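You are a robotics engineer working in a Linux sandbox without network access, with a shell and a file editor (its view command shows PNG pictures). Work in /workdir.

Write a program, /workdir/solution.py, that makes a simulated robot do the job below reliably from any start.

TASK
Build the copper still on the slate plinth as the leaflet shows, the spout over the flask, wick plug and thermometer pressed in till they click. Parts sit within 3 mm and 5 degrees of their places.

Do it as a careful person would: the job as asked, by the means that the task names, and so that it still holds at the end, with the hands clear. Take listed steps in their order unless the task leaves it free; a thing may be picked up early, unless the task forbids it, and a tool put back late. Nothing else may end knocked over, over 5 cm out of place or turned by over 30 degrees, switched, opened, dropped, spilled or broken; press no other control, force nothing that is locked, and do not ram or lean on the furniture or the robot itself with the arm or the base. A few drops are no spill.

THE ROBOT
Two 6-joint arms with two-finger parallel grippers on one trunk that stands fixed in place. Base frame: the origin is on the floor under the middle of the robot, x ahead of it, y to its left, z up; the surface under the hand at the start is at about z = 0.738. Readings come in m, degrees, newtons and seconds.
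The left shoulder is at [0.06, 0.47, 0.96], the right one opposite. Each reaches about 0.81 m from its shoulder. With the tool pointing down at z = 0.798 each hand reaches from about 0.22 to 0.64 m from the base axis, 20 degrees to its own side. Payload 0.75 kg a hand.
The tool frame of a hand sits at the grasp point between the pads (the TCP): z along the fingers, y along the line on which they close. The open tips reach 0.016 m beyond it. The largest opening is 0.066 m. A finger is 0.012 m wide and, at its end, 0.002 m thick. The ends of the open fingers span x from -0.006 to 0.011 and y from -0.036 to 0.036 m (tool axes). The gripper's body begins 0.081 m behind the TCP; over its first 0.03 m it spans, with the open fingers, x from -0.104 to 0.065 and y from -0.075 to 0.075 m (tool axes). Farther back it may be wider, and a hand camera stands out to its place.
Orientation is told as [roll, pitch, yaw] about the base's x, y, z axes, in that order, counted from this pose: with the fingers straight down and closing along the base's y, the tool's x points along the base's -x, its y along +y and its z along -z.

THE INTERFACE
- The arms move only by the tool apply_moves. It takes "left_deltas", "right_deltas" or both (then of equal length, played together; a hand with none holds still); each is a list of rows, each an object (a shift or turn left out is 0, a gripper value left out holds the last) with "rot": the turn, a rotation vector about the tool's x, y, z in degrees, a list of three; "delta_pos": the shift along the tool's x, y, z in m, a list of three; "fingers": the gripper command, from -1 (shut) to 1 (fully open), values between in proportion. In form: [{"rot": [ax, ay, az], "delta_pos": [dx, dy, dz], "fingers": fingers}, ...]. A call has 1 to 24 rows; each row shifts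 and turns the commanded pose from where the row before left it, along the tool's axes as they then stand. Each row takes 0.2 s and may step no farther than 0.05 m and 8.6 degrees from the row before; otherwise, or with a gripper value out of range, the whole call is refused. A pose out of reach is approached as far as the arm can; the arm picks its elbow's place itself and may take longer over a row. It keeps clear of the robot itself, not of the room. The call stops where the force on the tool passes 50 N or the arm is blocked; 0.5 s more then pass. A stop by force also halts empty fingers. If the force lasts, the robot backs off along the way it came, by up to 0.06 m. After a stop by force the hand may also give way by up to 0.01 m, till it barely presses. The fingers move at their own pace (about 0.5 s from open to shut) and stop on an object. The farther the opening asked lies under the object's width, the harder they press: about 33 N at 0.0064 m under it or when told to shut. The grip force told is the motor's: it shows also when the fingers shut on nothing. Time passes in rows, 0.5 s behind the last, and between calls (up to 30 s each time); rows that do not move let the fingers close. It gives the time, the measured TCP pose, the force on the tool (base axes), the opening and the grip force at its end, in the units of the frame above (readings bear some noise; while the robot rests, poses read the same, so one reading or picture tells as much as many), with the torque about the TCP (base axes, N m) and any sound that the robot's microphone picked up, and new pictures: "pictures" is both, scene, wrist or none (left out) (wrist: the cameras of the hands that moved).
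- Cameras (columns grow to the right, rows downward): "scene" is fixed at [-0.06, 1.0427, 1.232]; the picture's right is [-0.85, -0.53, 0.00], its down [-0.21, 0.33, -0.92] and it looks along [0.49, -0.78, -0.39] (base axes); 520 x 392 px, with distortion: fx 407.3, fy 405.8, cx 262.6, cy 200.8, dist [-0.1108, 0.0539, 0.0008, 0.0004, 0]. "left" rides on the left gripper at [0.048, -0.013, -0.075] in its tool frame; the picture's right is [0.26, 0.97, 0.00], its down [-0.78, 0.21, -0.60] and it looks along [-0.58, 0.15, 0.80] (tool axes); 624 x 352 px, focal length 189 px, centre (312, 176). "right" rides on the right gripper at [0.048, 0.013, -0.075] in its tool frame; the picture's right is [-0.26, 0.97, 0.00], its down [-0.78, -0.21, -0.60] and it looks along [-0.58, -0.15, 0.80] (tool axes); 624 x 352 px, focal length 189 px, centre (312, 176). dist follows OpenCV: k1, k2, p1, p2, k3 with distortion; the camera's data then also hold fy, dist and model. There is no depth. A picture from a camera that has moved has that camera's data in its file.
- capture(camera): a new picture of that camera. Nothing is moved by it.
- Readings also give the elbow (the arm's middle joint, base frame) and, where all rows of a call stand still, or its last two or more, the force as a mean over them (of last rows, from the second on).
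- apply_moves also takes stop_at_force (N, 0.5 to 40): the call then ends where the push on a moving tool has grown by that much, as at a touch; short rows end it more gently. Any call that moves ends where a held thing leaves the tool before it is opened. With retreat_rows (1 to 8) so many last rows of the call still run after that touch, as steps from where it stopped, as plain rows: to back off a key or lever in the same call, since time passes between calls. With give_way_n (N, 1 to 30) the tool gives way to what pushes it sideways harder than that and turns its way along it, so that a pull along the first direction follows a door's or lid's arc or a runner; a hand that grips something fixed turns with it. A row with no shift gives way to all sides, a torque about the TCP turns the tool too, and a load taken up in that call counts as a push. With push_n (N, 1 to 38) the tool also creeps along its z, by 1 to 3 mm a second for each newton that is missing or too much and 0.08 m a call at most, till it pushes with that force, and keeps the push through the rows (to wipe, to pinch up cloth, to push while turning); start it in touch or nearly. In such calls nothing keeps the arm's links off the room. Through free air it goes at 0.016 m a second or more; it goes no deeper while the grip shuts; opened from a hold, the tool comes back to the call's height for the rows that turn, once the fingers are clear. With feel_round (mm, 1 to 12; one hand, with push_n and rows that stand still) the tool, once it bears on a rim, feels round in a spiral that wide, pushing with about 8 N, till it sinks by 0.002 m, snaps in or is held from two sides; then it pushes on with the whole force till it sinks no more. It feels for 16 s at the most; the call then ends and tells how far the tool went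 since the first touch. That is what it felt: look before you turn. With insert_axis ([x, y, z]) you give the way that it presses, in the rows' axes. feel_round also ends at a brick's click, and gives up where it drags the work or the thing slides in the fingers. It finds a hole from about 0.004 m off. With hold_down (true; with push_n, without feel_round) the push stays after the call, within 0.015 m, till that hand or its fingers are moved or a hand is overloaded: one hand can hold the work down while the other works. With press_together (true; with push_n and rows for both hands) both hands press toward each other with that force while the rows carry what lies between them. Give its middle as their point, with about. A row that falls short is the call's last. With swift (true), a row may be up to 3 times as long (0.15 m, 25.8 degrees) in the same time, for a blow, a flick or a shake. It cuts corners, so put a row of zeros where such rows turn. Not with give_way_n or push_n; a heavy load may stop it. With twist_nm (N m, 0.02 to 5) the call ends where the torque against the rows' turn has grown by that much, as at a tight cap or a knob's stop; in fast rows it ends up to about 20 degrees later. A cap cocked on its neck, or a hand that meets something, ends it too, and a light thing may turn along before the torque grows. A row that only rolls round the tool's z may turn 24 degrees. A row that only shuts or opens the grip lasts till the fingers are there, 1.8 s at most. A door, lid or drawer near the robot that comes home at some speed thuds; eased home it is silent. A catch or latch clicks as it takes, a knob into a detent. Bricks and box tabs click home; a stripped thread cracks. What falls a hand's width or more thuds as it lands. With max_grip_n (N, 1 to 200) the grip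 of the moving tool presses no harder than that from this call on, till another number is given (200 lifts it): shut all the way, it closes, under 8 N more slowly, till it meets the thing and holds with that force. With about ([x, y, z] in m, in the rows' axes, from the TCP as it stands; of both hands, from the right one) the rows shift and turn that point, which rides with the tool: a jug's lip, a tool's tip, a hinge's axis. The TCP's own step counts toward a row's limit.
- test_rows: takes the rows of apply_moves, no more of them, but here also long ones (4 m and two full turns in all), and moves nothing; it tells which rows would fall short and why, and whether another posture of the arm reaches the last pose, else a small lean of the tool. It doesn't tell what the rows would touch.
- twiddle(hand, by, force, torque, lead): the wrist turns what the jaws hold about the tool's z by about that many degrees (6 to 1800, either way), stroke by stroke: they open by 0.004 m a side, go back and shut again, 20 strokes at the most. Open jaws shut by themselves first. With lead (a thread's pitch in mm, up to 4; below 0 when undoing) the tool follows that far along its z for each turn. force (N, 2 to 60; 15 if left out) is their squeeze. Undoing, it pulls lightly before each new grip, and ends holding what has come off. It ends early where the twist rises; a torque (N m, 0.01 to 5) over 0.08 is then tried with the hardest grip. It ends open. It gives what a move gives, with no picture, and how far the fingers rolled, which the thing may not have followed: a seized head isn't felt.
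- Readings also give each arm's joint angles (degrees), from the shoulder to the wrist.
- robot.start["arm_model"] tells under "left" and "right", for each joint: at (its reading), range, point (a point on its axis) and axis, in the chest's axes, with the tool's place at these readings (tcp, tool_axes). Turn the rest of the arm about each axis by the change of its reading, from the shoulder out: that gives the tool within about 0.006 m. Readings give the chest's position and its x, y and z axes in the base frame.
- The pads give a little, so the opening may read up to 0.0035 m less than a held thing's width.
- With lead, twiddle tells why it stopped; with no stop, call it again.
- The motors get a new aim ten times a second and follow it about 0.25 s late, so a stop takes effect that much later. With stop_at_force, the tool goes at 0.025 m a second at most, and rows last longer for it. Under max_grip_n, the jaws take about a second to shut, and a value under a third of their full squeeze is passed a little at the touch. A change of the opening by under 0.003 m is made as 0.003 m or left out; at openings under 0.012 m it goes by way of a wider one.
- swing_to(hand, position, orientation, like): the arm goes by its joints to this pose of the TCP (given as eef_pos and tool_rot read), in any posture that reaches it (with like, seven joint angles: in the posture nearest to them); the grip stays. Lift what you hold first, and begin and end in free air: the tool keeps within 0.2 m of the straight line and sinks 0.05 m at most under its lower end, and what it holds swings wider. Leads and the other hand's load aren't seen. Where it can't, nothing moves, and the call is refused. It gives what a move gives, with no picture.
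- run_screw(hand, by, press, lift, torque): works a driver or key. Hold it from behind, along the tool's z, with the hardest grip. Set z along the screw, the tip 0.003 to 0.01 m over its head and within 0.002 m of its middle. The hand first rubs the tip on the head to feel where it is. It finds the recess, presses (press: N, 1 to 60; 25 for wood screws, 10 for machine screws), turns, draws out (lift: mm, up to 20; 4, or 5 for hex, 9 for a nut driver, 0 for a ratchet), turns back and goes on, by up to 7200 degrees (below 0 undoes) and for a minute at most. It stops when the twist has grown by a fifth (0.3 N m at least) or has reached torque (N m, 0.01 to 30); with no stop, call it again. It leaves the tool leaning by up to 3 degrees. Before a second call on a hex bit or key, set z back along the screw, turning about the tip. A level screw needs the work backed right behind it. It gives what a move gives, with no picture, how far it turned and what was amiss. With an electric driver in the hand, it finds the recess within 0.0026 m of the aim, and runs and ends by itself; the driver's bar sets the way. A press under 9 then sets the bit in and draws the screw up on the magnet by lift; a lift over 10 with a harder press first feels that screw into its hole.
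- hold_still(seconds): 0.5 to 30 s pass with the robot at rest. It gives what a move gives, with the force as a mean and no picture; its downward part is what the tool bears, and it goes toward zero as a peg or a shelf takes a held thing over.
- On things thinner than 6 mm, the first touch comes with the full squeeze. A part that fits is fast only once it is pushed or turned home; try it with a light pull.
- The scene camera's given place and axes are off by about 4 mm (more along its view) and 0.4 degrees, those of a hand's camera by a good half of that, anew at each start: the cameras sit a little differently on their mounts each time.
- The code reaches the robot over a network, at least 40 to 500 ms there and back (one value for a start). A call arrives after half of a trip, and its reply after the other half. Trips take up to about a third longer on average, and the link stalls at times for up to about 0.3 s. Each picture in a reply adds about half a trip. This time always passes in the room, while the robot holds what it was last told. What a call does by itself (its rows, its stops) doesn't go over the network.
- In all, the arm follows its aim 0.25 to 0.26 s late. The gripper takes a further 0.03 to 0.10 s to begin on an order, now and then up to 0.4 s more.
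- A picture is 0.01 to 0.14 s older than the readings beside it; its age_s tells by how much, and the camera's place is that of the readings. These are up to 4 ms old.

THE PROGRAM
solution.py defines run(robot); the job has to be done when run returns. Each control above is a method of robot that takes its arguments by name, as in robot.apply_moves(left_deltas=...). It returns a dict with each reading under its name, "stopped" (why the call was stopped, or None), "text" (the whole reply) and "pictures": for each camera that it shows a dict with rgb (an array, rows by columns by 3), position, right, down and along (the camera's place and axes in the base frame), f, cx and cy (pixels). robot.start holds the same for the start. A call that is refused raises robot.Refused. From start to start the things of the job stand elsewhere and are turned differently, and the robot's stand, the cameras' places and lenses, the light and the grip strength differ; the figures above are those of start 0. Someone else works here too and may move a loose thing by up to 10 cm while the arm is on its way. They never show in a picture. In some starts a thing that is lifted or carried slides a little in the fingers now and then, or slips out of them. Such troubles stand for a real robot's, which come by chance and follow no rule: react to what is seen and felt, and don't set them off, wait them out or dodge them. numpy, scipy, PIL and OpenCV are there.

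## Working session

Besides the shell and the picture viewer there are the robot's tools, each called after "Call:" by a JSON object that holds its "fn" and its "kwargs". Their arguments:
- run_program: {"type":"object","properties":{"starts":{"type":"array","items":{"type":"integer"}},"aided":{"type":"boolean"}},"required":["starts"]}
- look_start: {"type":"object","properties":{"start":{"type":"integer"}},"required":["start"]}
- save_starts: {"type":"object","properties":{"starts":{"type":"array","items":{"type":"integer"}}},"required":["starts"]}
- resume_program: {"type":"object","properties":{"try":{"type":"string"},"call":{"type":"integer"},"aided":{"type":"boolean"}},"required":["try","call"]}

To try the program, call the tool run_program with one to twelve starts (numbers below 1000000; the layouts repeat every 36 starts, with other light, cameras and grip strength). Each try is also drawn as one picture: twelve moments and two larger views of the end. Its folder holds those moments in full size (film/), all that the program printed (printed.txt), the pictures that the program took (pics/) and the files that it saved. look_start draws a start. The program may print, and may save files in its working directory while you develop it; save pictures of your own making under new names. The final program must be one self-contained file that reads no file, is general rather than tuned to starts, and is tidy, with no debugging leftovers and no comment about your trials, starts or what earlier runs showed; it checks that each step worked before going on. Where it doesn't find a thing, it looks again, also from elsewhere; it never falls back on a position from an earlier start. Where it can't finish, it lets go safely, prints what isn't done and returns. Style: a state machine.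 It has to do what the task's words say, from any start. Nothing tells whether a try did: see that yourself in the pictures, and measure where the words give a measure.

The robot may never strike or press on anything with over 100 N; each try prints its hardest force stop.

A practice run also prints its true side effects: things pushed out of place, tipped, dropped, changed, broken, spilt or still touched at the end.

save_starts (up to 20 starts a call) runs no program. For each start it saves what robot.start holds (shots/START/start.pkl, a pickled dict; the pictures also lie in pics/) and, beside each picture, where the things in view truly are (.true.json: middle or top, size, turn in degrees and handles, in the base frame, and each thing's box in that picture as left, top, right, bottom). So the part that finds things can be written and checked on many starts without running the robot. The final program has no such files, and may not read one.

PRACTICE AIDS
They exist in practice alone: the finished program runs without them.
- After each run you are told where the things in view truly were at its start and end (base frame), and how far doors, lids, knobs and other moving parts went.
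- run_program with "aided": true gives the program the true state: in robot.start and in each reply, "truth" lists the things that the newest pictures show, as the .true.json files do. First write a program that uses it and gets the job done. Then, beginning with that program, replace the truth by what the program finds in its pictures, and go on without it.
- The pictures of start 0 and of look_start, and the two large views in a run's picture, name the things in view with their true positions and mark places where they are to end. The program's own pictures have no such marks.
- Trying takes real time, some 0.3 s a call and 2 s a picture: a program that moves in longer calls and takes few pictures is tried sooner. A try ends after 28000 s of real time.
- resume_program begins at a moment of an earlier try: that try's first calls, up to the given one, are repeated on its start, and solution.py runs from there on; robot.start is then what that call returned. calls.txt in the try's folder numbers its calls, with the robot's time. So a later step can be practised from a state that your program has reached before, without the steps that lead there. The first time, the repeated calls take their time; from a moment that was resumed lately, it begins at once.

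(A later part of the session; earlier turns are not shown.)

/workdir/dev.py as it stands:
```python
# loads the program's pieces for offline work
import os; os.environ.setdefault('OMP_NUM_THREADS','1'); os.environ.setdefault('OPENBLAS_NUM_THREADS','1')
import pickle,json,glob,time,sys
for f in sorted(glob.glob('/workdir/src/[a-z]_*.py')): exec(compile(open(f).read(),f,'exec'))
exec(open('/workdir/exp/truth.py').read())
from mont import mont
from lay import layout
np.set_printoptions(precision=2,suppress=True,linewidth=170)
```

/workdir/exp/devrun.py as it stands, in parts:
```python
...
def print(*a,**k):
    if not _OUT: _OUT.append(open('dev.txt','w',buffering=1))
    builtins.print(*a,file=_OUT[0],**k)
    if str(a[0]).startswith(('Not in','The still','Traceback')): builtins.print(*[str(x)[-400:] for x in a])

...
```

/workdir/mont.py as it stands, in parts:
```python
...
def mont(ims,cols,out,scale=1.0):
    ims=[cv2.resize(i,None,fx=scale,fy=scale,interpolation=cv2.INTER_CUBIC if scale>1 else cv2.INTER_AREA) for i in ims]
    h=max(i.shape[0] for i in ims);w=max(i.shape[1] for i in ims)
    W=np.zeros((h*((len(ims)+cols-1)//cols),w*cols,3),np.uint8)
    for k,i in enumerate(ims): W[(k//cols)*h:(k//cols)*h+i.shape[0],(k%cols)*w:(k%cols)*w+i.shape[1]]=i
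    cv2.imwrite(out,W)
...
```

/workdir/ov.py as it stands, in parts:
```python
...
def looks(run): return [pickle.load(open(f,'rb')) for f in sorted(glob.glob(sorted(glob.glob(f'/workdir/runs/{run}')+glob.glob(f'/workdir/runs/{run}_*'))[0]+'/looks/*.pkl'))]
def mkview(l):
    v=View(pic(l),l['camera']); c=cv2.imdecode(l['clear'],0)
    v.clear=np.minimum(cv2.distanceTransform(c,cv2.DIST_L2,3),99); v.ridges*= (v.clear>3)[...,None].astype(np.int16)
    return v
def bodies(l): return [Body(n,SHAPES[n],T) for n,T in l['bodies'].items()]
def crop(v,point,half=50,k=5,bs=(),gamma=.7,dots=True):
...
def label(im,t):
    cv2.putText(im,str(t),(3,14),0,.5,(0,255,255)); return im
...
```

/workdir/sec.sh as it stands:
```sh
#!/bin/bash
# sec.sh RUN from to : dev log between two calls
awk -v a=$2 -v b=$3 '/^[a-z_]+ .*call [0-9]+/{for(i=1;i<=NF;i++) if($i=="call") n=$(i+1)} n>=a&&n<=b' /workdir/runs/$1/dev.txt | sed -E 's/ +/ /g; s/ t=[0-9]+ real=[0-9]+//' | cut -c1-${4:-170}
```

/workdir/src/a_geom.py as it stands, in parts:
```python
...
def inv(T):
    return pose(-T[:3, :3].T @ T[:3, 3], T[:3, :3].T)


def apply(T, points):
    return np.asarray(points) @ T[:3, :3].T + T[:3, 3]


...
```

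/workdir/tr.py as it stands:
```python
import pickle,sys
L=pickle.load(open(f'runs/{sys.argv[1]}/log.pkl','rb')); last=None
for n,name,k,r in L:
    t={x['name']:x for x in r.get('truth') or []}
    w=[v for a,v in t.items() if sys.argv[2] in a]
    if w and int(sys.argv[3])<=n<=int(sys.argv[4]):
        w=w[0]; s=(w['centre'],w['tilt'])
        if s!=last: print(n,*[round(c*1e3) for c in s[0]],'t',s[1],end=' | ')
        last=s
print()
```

Call:
{"fn": "run_program", "kwargs": {"starts": [102,106,107,126,130], "aided": true}}

```text
start 102: the program ran to its end; ended at 1301 s after 885 calls; force stops 0; side effects: none; picture: runs/039_start102/film.png
truly, at the start (base frame, m): slate plinth middle [0.489, -0.05, 0.75], turned -95.0 degrees; brass burner middle [0.59, 0.327, 0.751], turned 154.0 degrees; black stove ring middle [0.481, 0.172, 0.766], turned 177.0 degrees; copper boiler middle [0.593, 0.179, 0.777], turned -30.0 degrees; brass sieve middle [0.365, -0.062, 0.754], turned 3.0 degrees; copper column middle [0.489, 0.26, 0.762], turned 51.0 degrees; onion dome middle [0.382, 0.352, 0.769], turned -137.0 degrees; wooden pillar middle [0.354, -0.311, 0.778], turned 152.0 degrees; copper cooler middle [0.38, -0.458, 0.778], turned -10.0 degrees; cooling coil middle [0.382, 0.024, 0.784], turned -6.0 degrees; receiving flask middle [0.752, -0.253, 0.768], turned -158.0 degrees; swan neck pipe middle [0.539, -0.342, 0.79], turned -93.0 degrees; wick plug middle [0.608, -0.091, 0.746], turned 17.0 degrees; round thermometer middle [0.679, -0.361, 0.75], turned 79.0 degrees; knurled spindle middle [0.502, 0.47, 0.787], turned -93.0 degrees; pipe holder middle [0.514, -0.342, 0.77], turned -93.0 degrees
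truly, at the end (base frame, m): slate plinth middle [0.489, -0.052, 0.75], turned -95.0 degrees; brass burner middle [0.495, 0.033, 0.771], turned 124.0 degrees; black stove ring middle [0.496, 0.032, 0.786], turned 168.0 degrees; copper boiler middle [0.496, 0.033, 0.847], turned -47.0 degrees; copper column middle [0.496, 0.033, 0.902], turned -28.0 degrees; onion dome middle [0.497, 0.033, 0.949], turned 116.0 degrees; wooden pillar middle [0.486, -0.086, 0.798], turned 166.0 degrees; copper cooler middle [0.484, -0.109, 0.872], turned -92.0 degrees; cooling coil middle [0.485, -0.086, 0.889], turned -22.0 degrees; receiving flask middle [0.48, -0.159, 0.788], turned -177.0 degrees; swan neck pipe middle [0.491, -0.025, 0.968], turned -95.0 degrees; round thermometer middle [0.496, 0.034, 1.01], turned 97.0 degrees; black hand wheel middle [0.418, 0.481, 0.753], turned -93.0 degrees; knurled spindle middle [0.502, 0.47, 0.787], turned -93.0 degrees; black thumb nut middle [0.422, 0.559, 0.754], turned -93.0 degrees; black thumb nut middle [0.425, 0.624, 0.754], turned -93.0 degrees
The still is built.
VERDICT cooler 1.2 z-0.2 t0 y3;

start 106: the program ran to its end; ended at 1148 s after 788 calls; force stops 0; side effects: none; picture: runs/039_start106/film.png
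truly, at the start (base frame, m): slate plinth middle [0.49, -0.035, 0.756], turned -91.0 degrees; brass burner middle [0.268, 0.209, 0.756], turned 0.0 degrees; black stove ring middle [0.331, 0.039, 0.771], turned -40.0 degrees; copper boiler middle [0.29, 0.397, 0.782], turned 95.0 degrees; brass sieve middle [0.678, 0.104, 0.76], turned 98.0 degrees; copper column middle [0.348, 0.202, 0.767], turned 146.0 degrees; onion dome middle [0.491, 0.315, 0.774], turned -119.0 degrees; wooden pillar middle [0.322, -0.338, 0.783], turned 89.0 degrees; copper cooler middle [0.351, -0.426, 0.784], turned 164.0 degrees; cooling coil middle [0.675, -0.324, 0.789], turned -169.0 degrees; receiving flask middle [0.429, -0.323, 0.773], turned 76.0 degrees; swan neck pipe middle [0.569, -0.317, 0.795], turned -88.0 degrees; wick plug middle [0.322, -0.268, 0.752], turned -131.0 degrees; round thermometer middle [0.347, -0.129, 0.756], turned 142.0 degrees; knurled spindle middle [0.395, 0.515, 0.793], turned -87.0 degrees; leaflet middle [0.66, 0.411, 0.875], turned -82.0 degrees
truly, at the end (base frame, m): slate plinth middle [0.49, -0.035, 0.756], turned -91.0 degrees; brass burner middle [0.491, 0.05, 0.776], turned 83.0 degrees; black stove ring middle [0.491, 0.05, 0.791], turned -26.0 degrees; copper boiler middle [0.491, 0.05, 0.852], turned -23.0 degrees; copper column middle [0.492, 0.05, 0.907], turned -96.0 degrees; onion dome middle [0.492, 0.05, 0.954], turned 164.0 degrees; wooden pillar middle [0.489, -0.07, 0.803], turned 105.0 degrees; copper cooler middle [0.488, -0.093, 0.878], turned -91.0 degrees; cooling coil middle [0.488, -0.07, 0.895], turned -141.0 degrees; receiving flask middle [0.488, -0.142, 0.793], turned 90.0 degrees; swan neck pipe middle [0.49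, -0.01, 0.973], turned -92.0 degrees; round thermometer middle [0.493, 0.049, 1.015], turned 154.0 degrees; knurled spindle middle [0.395, 0.515, 0.793], turned -87.0 degrees; black hand wheel middle [0.31, 0.518, 0.758], turned -87.0 degrees; black thumb nut middle [0.306, 0.596, 0.759], turned -87.0 degrees; brass spacer middle [0.392, 0.59, 0.773], turned -87.0 degrees
The still is built.
VERDICT

start 107: the program ran to its end; ended at 1843 s after 1200 calls; force stops 0; side effects: none; picture: runs/039_start107/film.png
truly, at the start (base frame, m): slate plinth middle [0.451, -0.002, 0.757], turned -86.0 degrees; brass burner middle [0.325, 0.201, 0.758], turned -108.0 degrees; black stove ring middle [0.311, 0.065, 0.773], turned 171.0 degrees; copper boiler middle [0.487, 0.308, 0.784], turned 1.0 degrees; brass sieve middle [0.617, -0.007, 0.761], turned -119.0 degrees; copper column middle [0.489, 0.212, 0.769], turned -129.0 degrees; onion dome middle [0.333, 0.408, 0.776], turned 103.0 degrees; wooden pillar middle [0.324, -0.17, 0.785], turned -88.0 degrees; copper cooler middle [0.399, -0.343, 0.785], turned -22.0 degrees; cooling coil middle [0.422, -0.436, 0.791], turned -90.0 degrees; receiving flask middle [0.312, -0.012, 0.775], turned 167.0 degrees; swan neck pipe middle [0.578, -0.329, 0.797], turned -88.0 degrees; wick plug middle [0.523, -0.19, 0.753], turned 162.0 degrees; round thermometer middle [0.655, -0.194, 0.757], turned -49.0 degrees; pipe holder middle [0.553, -0.33, 0.777], turned -88.0 degrees
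truly, at the end (base frame, m): slate plinth middle [0.451, -0.002, 0.757], turned -86.0 degrees; brass burner middle [0.446, 0.083, 0.778], turned -106.0 degrees; black stove ring middle [0.445, 0.083, 0.793], turned 174.0 degrees; copper boiler middle [0.444, 0.083, 0.854], turned -23.0 degrees; copper column middle [0.444, 0.082, 0.909], turned -143.0 degrees; onion dome middle [0.444, 0.082, 0.956], turned 67.0 degrees; wooden pillar middle [0.454, -0.037, 0.805], turned -89.0 degrees; copper cooler middle [0.456, -0.06, 0.879], turned -86.0 degrees; cooling coil middle [0.454, -0.037, 0.896], turned 3.0 degrees; receiving flask middle [0.458, -0.11, 0.795], turned 148.0 degrees; swan neck pipe middle [0.449, 0.023, 0.975], turned -85.0 degrees; round thermometer middle [0.444, 0.082, 1.017], turned -5.0 degrees; knurled spindle middle [0.439, 0.521, 0.794], turned -90.0 degrees; black hand wheel middle [0.354, 0.528, 0.76], turned -90.0 degrees; black thumb nut middle [0.355, 0.606, 0.761], turned -90.0 degrees; brass spacer middle [0.44, 0.596, 0.774], turned -90.0 degrees
The still is built.
VERDICT

start 126: the program ran to its end; ended at 2037 s after 1115 calls; force stops 0; side effects: none; picture: runs/039_start126/film.png
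truly, at the start (base frame, m): slate plinth middle [0.422, -0.092, 0.762], turned -90.0 degrees; brass burner middle [0.268, -0.19, 0.762], turned 80.0 degrees; black stove ring middle [0.444, 0.13, 0.777], turned -102.0 degrees; copper boiler middle [0.287, 0.166, 0.788], turned -172.0 degrees; brass sieve middle [0.245, 0.052, 0.766], turned -7.0 degrees; copper column middle [0.482, 0.218, 0.773], turned -177.0 degrees; onion dome middle [0.245, 0.344, 0.78], turned -85.0 degrees; wooden pillar middle [0.276, -0.289, 0.789], turned -145.0 degrees; copper cooler middle [0.262, -0.467, 0.79], turned 63.0 degrees; cooling coil middle [0.301, -0.026, 0.795], turned -105.0 degrees; receiving flask middle [0.393, -0.525, 0.779], turned -120.0 degrees; swan neck pipe middle [0.432, -0.377, 0.801], turned -90.0 degrees; wick plug middle [0.517, -0.262, 0.758], turned -90.0 degrees; round thermometer middle [0.549, -0.167, 0.762], turned 174.0 degrees; pipe holder middle [0.407, -0.377, 0.781], turned -90.0 degrees; knurled spindle middle [0.372, 0.438, 0.799], turned -90.0 degrees
truly, at the end (base frame, m): slate plinth middle [0.422, -0.092, 0.762], turned -90.0 degrees; brass burner middle [0.42, -0.006, 0.782], turned 81.0 degrees; black stove ring middle [0.42, -0.007, 0.797], turned -113.0 degrees; copper boiler middle [0.42, -0.006, 0.858], turned -171.0 degrees; copper column middle [0.42, -0.006, 0.913], turned 55.0 degrees; onion dome middle [0.42, -0.007, 0.96], turned 168.0 degrees; wooden pillar middle [0.422, -0.127, 0.809], turned -141.0 degrees; copper cooler middle [0.422, -0.15, 0.884], turned -91.0 degrees; cooling coil middle [0.422, -0.126, 0.9], turned -124.0 degrees; receiving flask middle [0.422, -0.2, 0.799], turned -73.0 degrees; swan neck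 pipe middle [0.421, -0.065, 0.979], turned -89.0 degrees; knurled spindle middle [0.372, 0.438, 0.799], turned -90.0 degrees; brass spacer middle [0.372, 0.513, 0.779], turned -90.0 degrees; black hand wheel middle [0.287, 0.444, 0.764], turned -90.0 degrees; black thumb nut middle [0.287, 0.522, 0.765], turned -90.0 degrees; brass spacer middle [0.371, 0.583, 0.779], turned -90.0 degrees
The still is built.
VERDICT burner 2.2 z-0.5 t0 y0; wick 2.2 z-0.5 t0 y0; boiler 2.2 z-0.5 t0 y-0; sieve 3.0 z-0.0 t0 y0; column 2.2 z-0.5 t0 y0; pipe 2.5 z-0.5 t0 y1; thermometer 2.2 z-0.5 t0 y-0;

start 130: the program ran to its end; ended at 1476 s after 949 calls; force stops 0; side effects: none; picture: runs/039_start130/film.png
truly, at the start (base frame, m): slate plinth middle [0.407, -0.119, 0.762], turned -90.0 degrees; brass burner middle [0.524, 0.297, 0.762], turned -50.0 degrees; black stove ring middle [0.473, 0.171, 0.777], turned -133.0 degrees; copper boiler middle [0.596, -0.02, 0.788], turned 61.0 degrees; brass sieve middle [0.282, -0.053, 0.766], turned 169.0 degrees; copper column middle [0.28, 0.182, 0.773], turned -18.0 degrees; onion dome middle [0.3, 0.303, 0.78], turned -6.0 degrees; wooden pillar middle [0.298, 0.072, 0.789], turned -72.0 degrees; copper cooler middle [0.257, -0.19, 0.79], turned 136.0 degrees; cooling coil middle [0.286, -0.341, 0.795], turned 57.0 degrees; receiving flask middle [0.255, -0.43, 0.779], turned -125.0 degrees; swan neck pipe middle [0.47, -0.407, 0.801], turned -93.0 degrees; wick plug middle [0.576, -0.118, 0.758], turned -73.0 degrees; round thermometer middle [0.547, -0.43, 0.762], turned -94.0 degrees; pipe holder middle [0.445, -0.406, 0.781], turned -93.0 degrees; knurled spindle middle [0.396, 0.431, 0.799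], turned -92.0 degrees
truly, at the end (base frame, m): slate plinth middle [0.407, -0.119, 0.762], turned -90.0 degrees; brass burner middle [0.408, -0.033, 0.782], turned -85.0 degrees; black stove ring middle [0.407, -0.034, 0.797], turned -144.0 degrees; copper boiler middle [0.407, -0.034, 0.858], turned 72.0 degrees; copper column middle [0.407, -0.034, 0.913], turned 44.0 degrees; onion dome middle [0.407, -0.034, 0.96], turned -123.0 degrees; wooden pillar middle [0.407, -0.154, 0.809], turned -95.0 degrees; copper cooler middle [0.406, -0.177, 0.884], turned -91.0 degrees; cooling coil middle [0.407, -0.154, 0.9], turned 69.0 degrees; receiving flask middle [0.407, -0.227, 0.799], turned -105.0 degrees; swan neck pipe middle [0.406, -0.094, 0.979], turned -90.0 degrees; knurled spindle middle [0.396, 0.431, 0.799], turned -92.0 degrees; black hand wheel middle [0.311, 0.441, 0.764], turned -92.0 degrees; black thumb nut middle [0.314, 0.519, 0.765], turned -92.0 degrees; brass spacer middle [0.399, 0.506, 0.779], turned -92.0 degrees; black thumb nut middle [0.317, 0.584, 0.765], turned -92.0 degrees
The still is built.
VERDICT
```

```bash
cd /workdir; ./ds.sh 039_start102 039_start106 039_start107 039_start126 039_start130; python tr.py 039_start126 plinth 0 2000;  python tr.py 039_start126 burner 0 2000 | tail -c 200
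```

```text
== 039_start102
surv@8 no-flas no-wick insp@52 insp@60 | burn@67Lc2 | flas@112Rc4 | wick@173R>tc10 | pill@207Rc1 | wick@267Rc6 snap318 t2 s0.0 p1.5 e0.3 push@323 t3 s1.0 p1.4 e0.4 | stov@347Lc3 | boil@402Lc2 | siev@456Lc2 | colu@510Lc2 | dome@568Lc2 | cool@621Rc4 | coil@672Rc1 retr@712 | pipe@755Rc5 | ther@806Rc3 t1 s0.9z5 p1.5 e2.1 push@851 snap874 <The still is built.> <VERDICT cooler 1.2 z-0.2 t0 y3;>
== 039_start106
surv@8 stray pipe [ 0.9 -1.4 3. ] 2 no-wick insp@52 | burn@59Lc2 | flas@116Rc1 | pill@170Rc1 | wick@223Rc5 snap266 t1 s0.0 p1.5 e0.3 push@271 | stov@300Lc2 | boil@353Lc2 | siev@400Lc6 | colu@454Lc2 | dome@507Lc2 | cool@561Rc4 | coil@612Rc1 | pipe@674Rc6 | ther@729Lc2 snap777 t1 s1.0 p1.8 e1.4 <The still is built.> <VERDICT>
== 039_start107
surv@8 no-wick insp@52 | burn@59Lc1 | flas@107Rc1 | pill@160Rc1 | wick@216R>tc7 stray wick [ 1.5 -0. -4.4] 1 | wick@246Rc5 snap296 t1 s1.0 p1.5 e0.9 push@301 | stov@330Lc2 <TROUBLE 334 approach the stove is not where it was> surv@335 | stov@379Lc2 | boil@432Lc1 | siev@497Rc6 | colu@552Lc1 | dome@598Lc2 | cool@657Rc4 | coil@703Rc2 | pipe@771Rc5 retr@809 retr@828 retr@852 retr@867 retr@885 retr@905 retr@924 retr@946 retr@964 retr@975 <TROUBLE 976 retry the pipe does not go in> put_@976 stray pipe [-3.4 3.3 -1.2] 3 surv@1013 | pipe@1064Rc5 t0 s0.7 p2.0 e0.9 | ther@1114Rc4 t1 s0.4z5 p2.1 e0.7 push@1169 snap1188 <The still is built.> <VERDICT>
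== 039_start126
surv@8 no-wick insp@52 | burn@58Rc2 | flas@111Rc1 | pill@166Rc1 | wick@212R>tc6 | wick@242Lc2 snap305 t0 s0.0 p2.2 e0.6 push@310 t0 s0.0 p2.2 e0.8 | stov@332Lc2 t0 s2.0 p2.0 e0.8 | boil@378Lc2 t0 s0.0 p2.0 e0.9 | siev@429Rc1 <TROUBLE 446 carry the right arm fell short (stopped in row 7 (right ha> surv@450 stray sieve [-3.6 -0. -2.4] 1 | siev@496Rc1 t0 s0.0 p2.0 e0.6 | colu@542Lc2 retr@590 t0 s0.0 p2.2 e0.8 | dome@615Lc2 | cool@666Rc4 <TROUBLE 671 approach the cooler is not where it was> surv@672 | cool@717Rc3 | coil@775Rc1 | pipe@838Rc4 retr@879 stray pipe [ 4.5 10.6 5.3] 15 t16 s66.5z-11 p64.7 e2.9 | pipe@915Lc3 retr@959 t0 s1.1 p2.5 e1.6 | ther@989Rc2 t1 s0.5z5 p2.0 e1.5 push@1037 snap1059 stray thermometer [-0.1 1.6 -3.1] 4 push@1067 t0 s0.5 p2.0 e2.6 push@1086 t0 s0.5 p2.2 e2.4 <The still is built.> <VERDICT burner 2.2 z-0.5 t0 y0; wick 2.2 z-0.5 t0 y0; boiler 2.2 z-0.5 t0 y-0; sieve 3.0 z-0.0 t0 y0; column 2.2 z-0.5 t0 y0; pipe 2.5 z-0.5 t0 y1; thermometer 2.2 z-0.5 >
== 039_start130
surv@8 no-siev no-wick insp@52 | burn@60Lc1 retr@107 | flas@136Rc1 | pill@190Rc1 | wick@239R>tc10 | wick@268Lc5 stray wick [ 2. -0.1 -0. ] 6 t5 s1.0z4 p1.0 e0.4 push@322 snap342 stray wick [ 0.2 1.1 -0. ] 4 push@350 t0 s0.0 p1.4 e2.2 push@373 t0 s0.0 p1.4 e2.5 | stov@397Lc2 <TROUBLE 402 approach the stove is not where it was> surv@403 | stov@447Lc3 | boil@497Rc3 | siev@560Rc1 | colu@618Lc2 | dome@669Lc2 | cool@723Rc3 | coil@777Rc1 | pipe@840Rc3 t0 s1.1 p2.1 e0.9 | ther@889Rc2 snap935 stray thermometer [-0.2 -1.9 -0.8] 2 t1 s0.5 p1.4 e1.4 <The still is built.> <VERDICT>
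1 422 -92 762 t 0 | 
 786 t 1 | 93 420 -7 785 t 1 | 105 420 -7 784 t 1 | 107 421 -7 784 t 1 | 108 421 -7 782 t 0 | 293 420 -6 782 t 0 | 297 420 -7 782 t 0 | 299 421 -7 782 t 0 | 305 420 -6 782 t 1 | 307 420 -6 782 t 0 | 
```

```bash
cd /workdir && ./sec.sh 039_start107 771 870 200 | grep -v "travel\|settle" | cut -c1-200
```

```text
choose coil call 771
approach pipe call 771 right onto=dome risk=0 cost=5.3 q=[ 12. 32. 100. 74. 25. -99.]
 look 777 r 0.3s pipe(0.56,205,1) pipe(0.59,200,1) dome(0.53,32,2) | err vs plin [1.9 0.7 0.1] tilt 0.4/[0]
grasp pipe call 777
 look 779 r 0.2s pipe(0.56,267,5) | err vs plin [2. 0.5 0.1] tilt 0.5/[0]
lift pipe call 784
 look 786 r 0.3s pipe(0.7,276,2) pipe(0.71,265,1) | err vs plin [ 2.3 -0.8 1. ] tilt 0.6/[0]
carry pipe call 786
 look 789 r 0.2s pipe(0.52,272,0) pipe(0.52,266,0) dome(0.53,121,0) | err vs dome [-0.6 -1.1 1.3] tilt 0.3/[1]
align pipe call 789
 look 792 l 0.2s dome(0.49,142,1) pipe(0.47,115,1) pipe(0.55,130,1) | err vs dome [-0.4 -0.8 0.6] tilt 0.2/[1]
 look 795 r 0.2s pipe(0.52,273,0) pipe(0.54,265,1) dome(0.49,139,3) | err vs dome [ 0.3 -1.1 0.2] tilt 0.4/[1]
 look 796 l 0.2s dome(0.48,141,1) pipe(0.57,84,1) pipe(0.62,90,1) | err vs dome [ 0.2 -1.1 -0. ] tilt 0.4/[1]
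insert pipe call 796
 look 799 r 0.1s pipe(0.56,264,0) pipe(0.56,266,0) dome(0.47,136,1) | err vs dome [-0.6 -1.7 -0.2] tilt 0.6/[1]
 look 800 l 0.2s dome(0.47,129,0) pipe(0.48,58,1) pipe(0.59,71,1) | err vs dome [-0.7 -1.8 -0.3] tilt 0.6/[1]
 sink 809 False 0.2,-0.3,15.1(F-2.4) 1.1,-1.0,11.0(o0.09 F-0.2) 1.2,-0.6,10.4(o-0.02 F0.9) 1.5,-0.2,10.4(o0.18 F2.7) 2.0,0.2,8.4(o0.15 F2.2) 2.0,0.9,8.0(o0.33 F3.6)
retry pipe call 809
 look 811 r 0.2s pipe(0.53,252,9) pipe(0.53,253,1) dome(0.52,137,1) | err vs dome [ 0.5 -1.1 -0.5] tilt 0.3/[1]
 look 812 l 0.2s dome(0.49,140,1) pipe(0.56,75,2) pipe(0.64,94,1) | err vs dome [ 0.1 -1.3 -0.3] tilt 0.2/[1]
insert pipe call 812
 look 815 r 0.1s pipe(0.54,259,2) pipe(0.54,264,0) dome(0.48,133,2) | err vs dome [-0. -3. -0.9] tilt 1.3/[1]
 look 816 l 0.2s dome(0.5,131,2) pipe(0.44,58,1) pipe(0.49,74,1) | err vs dome [ 0. -2.8 -1.2] tilt 1.4/[1]
 sink 826 False -0.2,-0.1,14.8(F-2.1) 1.1,0.2,10.3(o-0.49 F-1.0) 2.5,2.0,10.1(o-0.03 F4.4) 2.8,2.1,9.9(o0.22 F4.1) 2.2,1.0,6.2(o0.27 F2.6)
lower pipe call 826
 look 827 r 0.2s pipe(0.56,246,44) pipe(0.48,263,4) dome(0.47,132,1) | err vs dome [ 0.6 -3.3 -3.6] tilt 3.3/[4]
 look 828 l 0.2s dome(0.56,119,1) pipe(0.56,44,0) pipe(0.52,63,1) | err vs dome [ 0.4 -3.4 -3.7] tilt 3.4/[4]
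retry pipe call 828
 look 830 r 0.2s pipe(0.53,254,7) pipe(0.54,257,0) dome(0.49,143,1) | err vs dome [ 0.1 -0.6 -0.8] tilt 0.5/[1]
 look 831 l 0.2s dome(0.46,147,1) pipe(0.55,84,0) pipe(0.64,89,1) | err vs dome [ 0.1 -0.6 -1. ] tilt 0.5/[1]
insert pipe call 831
 look 834 r 0.2s pipe(0.52,277,1) pipe(0.53,277,0) dome(0.47,139,1) | err vs dome [-1.1 -1.3 -0.2] tilt 1.0/[1]
 look 835 l 0.2s dome(0.46,138,0) pipe(0.5,61,1) pipe(0.61,68,1) | err vs dome [-1. -1.2 -0.4] tilt 0.9/[1]
 sink 852 True 0.7,0.4,15.2(F-1.8) -0.3,1.8,14.4(o0.16 F0.3) 0.5,1.2,10.3(o0.00 F-0.7) 0.8,1.4,10.3(o0.24 F1.6) 1.5,1.6,10.0(o0.37 F1.7) 2.0,1.9,8.8(o0.46 F2.3)
retry pipe call 852
 look 854 r 0.2s pipe(0.56,257,13) pipe(0.58,256,0) dome(0.48,132,1) | err vs dome [ 0.8 0.5 -0.5] tilt 0.4/[0]
 look 855 l 0.2s dome(0.47,150,1) pipe(0.56,83,2) pipe(0.63,97,1) | err vs dome [ 0.5 0.3 -0.4] tilt 0.3/[0]
insert pipe call 855
 look 858 r 0.2s pipe(0.54,269,3) pipe(0.5,277,4) dome(0.47,135,1) | err vs dome [ 0.5 -0.1 -0.1] tilt 0.7/[1]
 look 859 l 0.2s dome(0.46,144,1) pipe(0.58,61,1) pipe(0.64,76,1) | err vs dome [ 0.4 -1.1 -0.2] tilt 0.7/[1]
 sink 867 False -0.0,0.6,15.3(F-0.6) -0.3,1.0,12.0(o-0.03 F0.2) 0.2,0.9,9.9(o-0.05 F-0.2) 0.5,0.8,9.8(o0.17 F1.0) 0.9,1.0,9.5(o0.29 F3.6) 1.2,1.1,8.4(o0.40 F3.1)
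retry pipe call 867
 look 869 r 0.2s pipe(0.58,254,8) pipe(0.61,245,0) dome(0.44,140,1) | err vs dome [ 0.5 -0.1 -0.2] tilt 0.6/[1]
 look 870 l 0.2s dome(0.48,141,1) pipe(0.55,81,1) pipe(0.68,87,1) | err vs dome [ 0.5 -0. -0.3] tilt 0.5/[1]
insert pipe call 870
 look 873 r 0.1s pipe(0.58,263,2) pipe(0.5,279,5) dome(0.47,139,1) | err vs dome [ 0.1 -0.6 -1.2] tilt 1.1/[1]
 look 874 l 0.2s dome(0.48,128,0) pipe(0.46,59,1) pipe(0.55,75,1) | err vs dome [-0. -0.6 -0.2] tilt 1.1/[1]
 sink 883 False -0.5,-0.5,13.6(F-0.6) -0.7,0.1,12.2(o0.23 F1.3) -0.4,0.6,10.2(o0.29 F1.1) -0.4,0.7,9.7(o0.36 F3.0) 0.5,1.1,9.4(o0.39 F4.0) 0.9,1.7,6.8(o0.39 F3.5)
```

```bash
cd /workdir && ./sec.sh 039_start107 884 1114 200 | grep "sink\|true\|^app" | cut -c1-170; echo; ./sec.sh 039_start126 838 990 200 | grep "sink\|true\|^[a-z]" | grep -v "^[gc]\|^li\|^al\|^ins" | cut -c1-190; python tr.py 039_start107 coil 760 1120; python tr.py 039_start107 dome 760 1120;  python tr.py 039_start126 "neck" 880 920; python ov.py 039_start107 pipe 90 3 811 827 812 828 1103 1104
```

```text
 sink 905 False -0.6,-1.1,14.1(F-0.9) -0.9,-0.7,12.4(o0.27 F1.3) -0.6,-1.4,9.8(o0.20 F1.0) 0.1,-1.2,9.7(o0.34 F2.1) 0.4,-1.0,9.7(o0.55 F2.5) 0.8,-0.6,8.1(o0.61 F4.2)
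 sink 924 True -1.0,-0.3,14.5(F-0.1) -0.9,0.5,12.3(o0.10 F1.3) -1.2,0.5,9.7(o0.12 F0.6) -0.4,0.3,9.7(o0.31 F2.2) -0.3,-0.3,9.8(o0.59 F3.5)
 sink 946 False -1.7,-0.2,14.8(F-1.7) -0.9,-0.3,11.1(o-0.16 F-0.8) -0.8,0.5,10.3(o0.06 F0.8) 0.3,-0.1,10.1(o0.17 F1.5) 1.1,0.5,9.3(o0.24 F4.5) 1.1,0.3,7.1(o0.30 F3.0)
 sink 962 False -1.3,0.0,14.1(F-3.6) -1.0,1.1,11.6(o-0.03 F-0.2) -0.4,0.8,9.7(o-0.09 F0.2) 0.1,0.8,9.5(o0.11 F1.9) 1.0,1.1,9.2(o0.13 F4.4) 1.2,1.7,8.2(o0.28 F4.0) 1.6,1.8
 sink 975 False -1.2,-0.0,14.1(F-1.8) -1.4,0.9,13.9(o0.26 F0.3) -0.6,0.3,12.8(o0.41 F0.8) -0.1,-0.4,7.6(o0.15 F-0.3)
 sink 998 False 0.9,-0.2,14.3(F-0.4) 0.2,-0.1,12.2(o0.02 F-0.6) -0.1,-0.0,11.8(o0.25 F0.2) -0.3,-0.0,9.6(o0.28 F0.3) -1.6,-0.4,6.0(o0.15 F-0.3)
 sink 1006 False 0.0,-0.4,0.7(F-0.9)
approach pipe call 1064 right onto=dome risk=0 cost=5.1 q=[ 5. 51. 65. 52. 74. -104.]
 sink 1101 False 0.4,0.1,14.7(F-2.3) 0.2,-0.2,11.3(o-0.09 F-1.8) 0.2,-0.5,9.4(o-0.04 F-2.0) 0.4,0.1,9.4(o0.24 F0.1) 0.8,0.2,5.7(o0.10 F-2.4)
 sink 1109 False 0.5,0.5,2.1(F-2.7)
 true seat pipe [0] [ 0.7 -0.2 0. ] pl [ 1.4 -1.4 0.5] est [ 0.8 -0.4 1.3]
approach thermometer call 1114 right onto=pipe risk=0 cost=3.7 q=[ 32. 58. 64. -57. 32. 81.]

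approach pipe call 838 right onto=dome risk=0 cost=3.8 q=[ 16. 11. 125. 27. 26. -51.]
 sink 877 False -0.1,-0.1,13.7(F-1.6) 0.3,-0.2,13.5(o0.24 F0.5) 0.6,-0.1,11.3(o0.24 F0.5) 0.8,1.1,11.2(o0.43 F1.1) 0.9,1.1,6.4(o0.14 F0.0)
lower pipe call 877
retry pipe call 879
 sink 896 False 0.9,0.8,14.3(F-3.5) 2.1,3.1,11.1(o-0.17 F-2.4) 2.0,3.3,9.7(o0.16 F-0.3) 1.0,0.9,3.7(o-0.25 F-3.2)
lower pipe call 896
 sink 908 False -0.6,0.7,3.4(F-3.2) 0.4,2.5,0.5(o-0.08 F-1.1)
release pipe call 908
 true seat pipe [16] [ 66.3 -4.8 -11.4] pl [ 64.3 -6.8 -11.9] est [-2.3 -1.8 0.9]
approach pipe call 915 left onto=dome risk=0 cost=3.2 q=[-62. 34. 53. 27. 70. -26.]
 sink 959 True -0.2,-0.2,14.7(F-2.6) 0.2,-1.8,14.1(o0.03 F-1.2) 0.3,-1.7,11.8(o0.09 F0.2) 0.5,-2.0,9.8(o0.14 F0.0) 0.9,-2.5,9.6(o0.27 F1.4) 1.0,-2.5,9.6(o0.40 F4.2) 1.8,-3.3,9.4(o0.56 F5.1)
retry pipe call 959
 sink 972 False -0.1,-0.3,16.1(F-2.7) 0.1,-0.3,14.7(o0.13 F-2.2) 0.3,-1.2,9.4(o-0.14 F-3.1) 0.4,-0.8,9.0(o0.11 F-0.9) -0.3,-1.3,3.2(o-0.19 F-3.1)
lower pipe call 972
 sink 984 False 0.8,-0.0,3.2(F-3.1) 0.6,-0.7,2.0(o0.08 F-0.0)
release pipe call 984
 true seat pipe [0] [-0.5 -1. 0. ] pl [-1.5 -2. -0.5] est [-0.6 -1.5 1.3]
approach thermometer call 989 right onto=pipe risk=0 cost=1.5 q=[ 30. 44. 83. 6. 30. -13.]
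760 453 -37 897 t 1 | 761 454 -36 896 t 1 | 762 453 -38 897 t 1 | 763 453 -38 900 t 1 | 764 453 -38 899 t 1 | 765 453 -37 899 t 1 | 766 454 -37 899 t 0 | 767 454 -38 898 t 0 | 768 453 -38 896 t 0 | 798 454 -38 896 t 0 | 801 453 -38 896 t 0 | 805 454 -38 896 t 0 | 808 454 -39 896 t 0 | 809 454 -38 896 t 0 | 825 455 -38 896 t 0 | 826 455 -41 897 t 1 | 829 454 -38 896 t 0 | 851 455 -38 896 t 1 | 853 454 -38 896 t 0 | 865 455 -38 896 t 0 | 867 455 -39 896 t 1 | 868 454 -38 896 t 0 | 881 455 -38 896 t 0 | 882 455 -38 896 t 1 | 883 456 -39 896 t 1 | 884 455 -39 896 t 1 | 886 454 -38 896 t 0 | 902 455 -38 896 t 0 | 903 455 -38 896 t 1 | 904 456 -38 896 t 1 | 906 455 -38 896 t 0 | 923 456 -38 896 t 0 | 924 456 -38 896 t 1 | 925 455 -38 896 t 0 | 944 456 -38 896 t 1 | 946 456 -40 897 t 1 | 947 455 -38 896 t 0 | 959 456 -38 896 t 0 | 960 456 -38 896 t 1 | 961 457 -38 896 t 1 | 963 457 -39 897 t 1 | 965 455 -38 896 t 0 | 1108 454 -38 896 t 0 | 
760 445 83 956 t 0 | 815 445 82 956 t 0 | 824 445 83 956 t 0 | 826 446 84 956 t 0 | 827 446 83 956 t 0 | 829 445 83 956 t 0 | 852 446 84 956 t 0 | 853 445 84 956 t 0 | 902 445 83 956 t 0 | 903 444 83 956 t 0 | 905 445 83 956 t 0 | 906 444 82 956 t 0 | 960 444 83 956 t 0 | 965 444 82 956 t 0 | 
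880 423 -67 1003 t 3 | 881 423 -67 1002 t 3 | 883 421 -70 994 t 1 | 884 420 -71 990 t 1 | 887 416 -68 997 t 3 | 888 418 -69 999 t 3 | 889 418 -69 996 t 3 | 890 417 -70 996 t 3 | 893 418 -68 997 t 3 | 894 419 -66 993 t 3 | 895 419 -66 992 t 3 | 896 419 -67 985 t 4 | 897 418 -67 985 t 4 | 898 418 -67 985 t 3 | 899 412 -66 989 t 6 | 900 413 -68 987 t 6 | 901 412 -69 987 t 6 | 902 412 -68 987 t 6 | 903 412 -69 987 t 6 | 906 412 -68 987 t 5 | 907 412 -70 988 t 6 | 908 413 -68 986 t 6 | 909 414 -66 984 t 6 | 910 416 -60 966 t 16 | 
```

View /workdir/v/o.png

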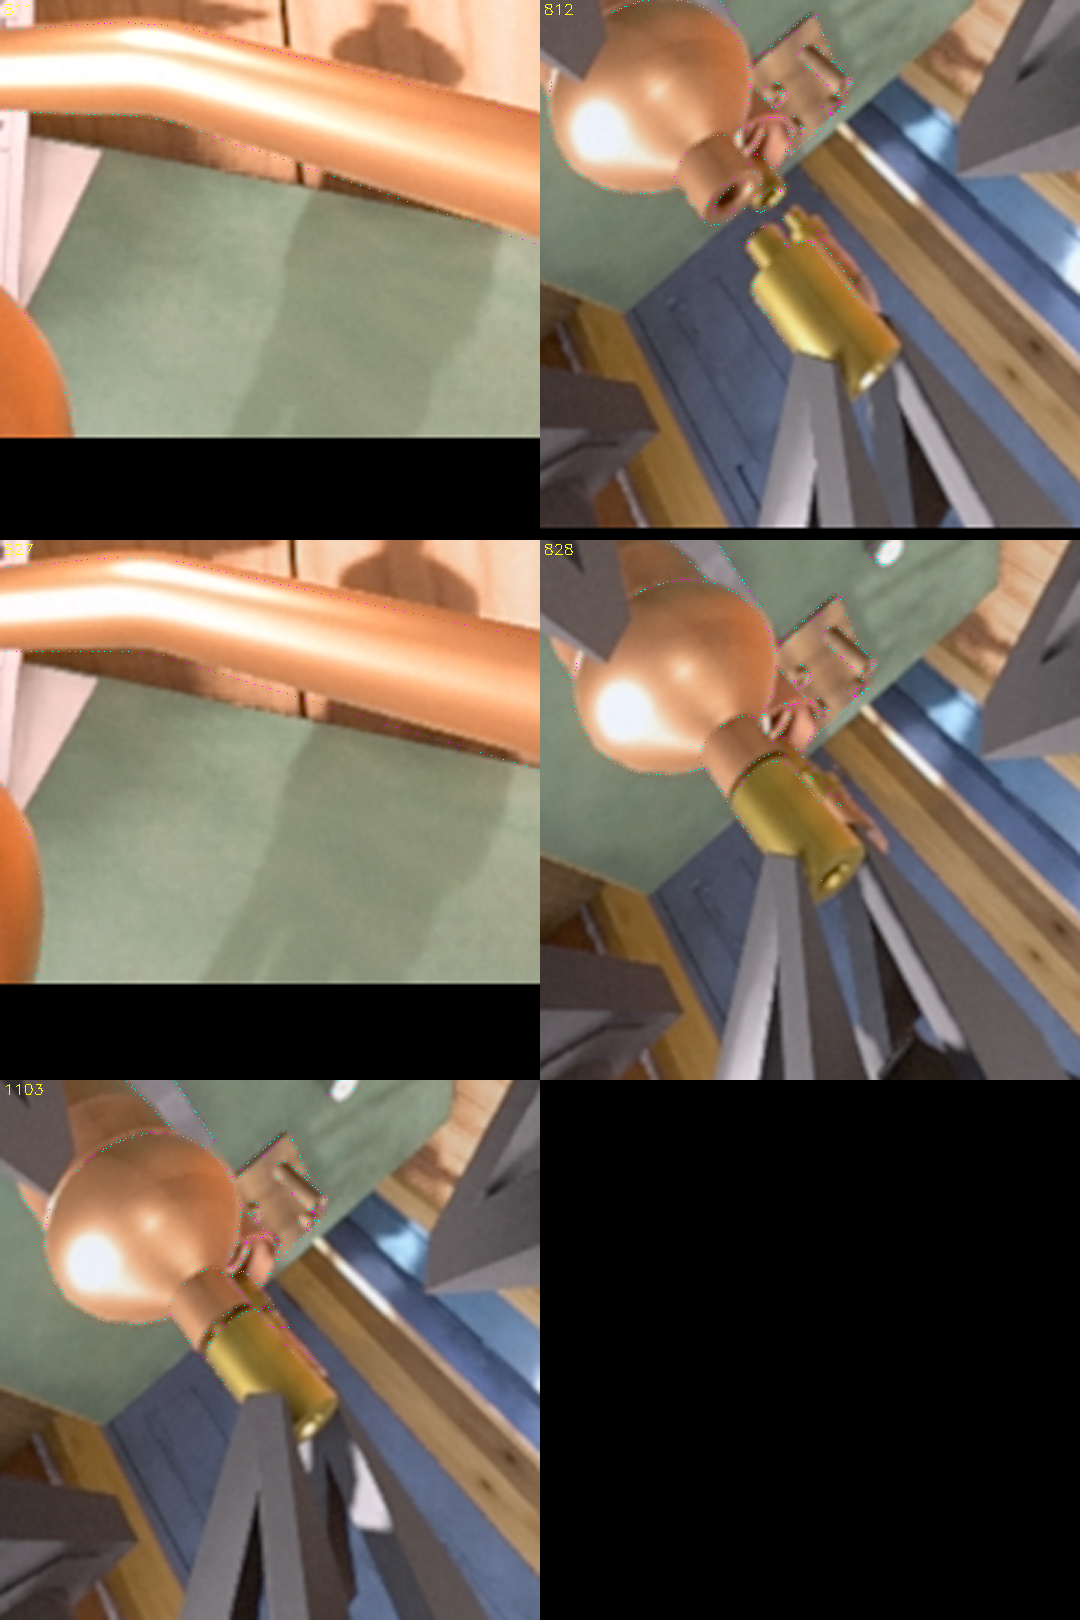

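```bash
cd /workdir && cat > z.py <<'E'
from ov import *
ims=[]
for run,ns in(('039_start107',(795,799,827,858,800,1091,1092)),('039_start126',(878,879,897,898,886,887))):
  for l in looks(run):
    if l['n'] not in ns: continue
    v=mkview(l); bs=bodies(l); q=apply(l['bodies']['coil'],[0,0,.097])
    print(l['n'],l['hand'],'eye in pipe frame',apply(inv(l['bodies']['pipe']),v.camera[:3,3])*1e3,'span',np.linalg.norm((l['bodies']['coil']-l['bodies']['dome'])[:2,3])*1e3)
    ims.append(label(crop(v,q,32,5,bs,gamma=1),l['n']))
mont(ims,5,'v/o.png')
E
python z.py
```

```text
795 right eye in pipe frame [ 60.98 -75.44 103.75] span 122.26531861595639
799 right eye in pipe frame [ 61.16 -75.38 103.61] span 122.31112384748532
800 left eye in pipe frame [-137.62   15.59  111.29] span 122.33415851467866
827 right eye in pipe frame [ 61.79 -75.79  98.64] span 122.17838286493189
858 right eye in pipe frame [ 61.99 -76.65  95.07] span 122.44622241939119
878 right eye in pipe frame [ 55.08 -66.81 127.47] span 120.69906288159935
879 left eye in pipe frame [-135.04    3.65  121.75] span 120.7633249801362
886 left eye in pipe frame [-143.36   12.8   105.36] span 121.24055299477406
897 right eye in pipe frame [ 30.4  -80.09 130.42] span 121.6840902447823
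898 left eye in pipe frame [-140.46   12.76  109.7 ] span 121.98664639152028
```

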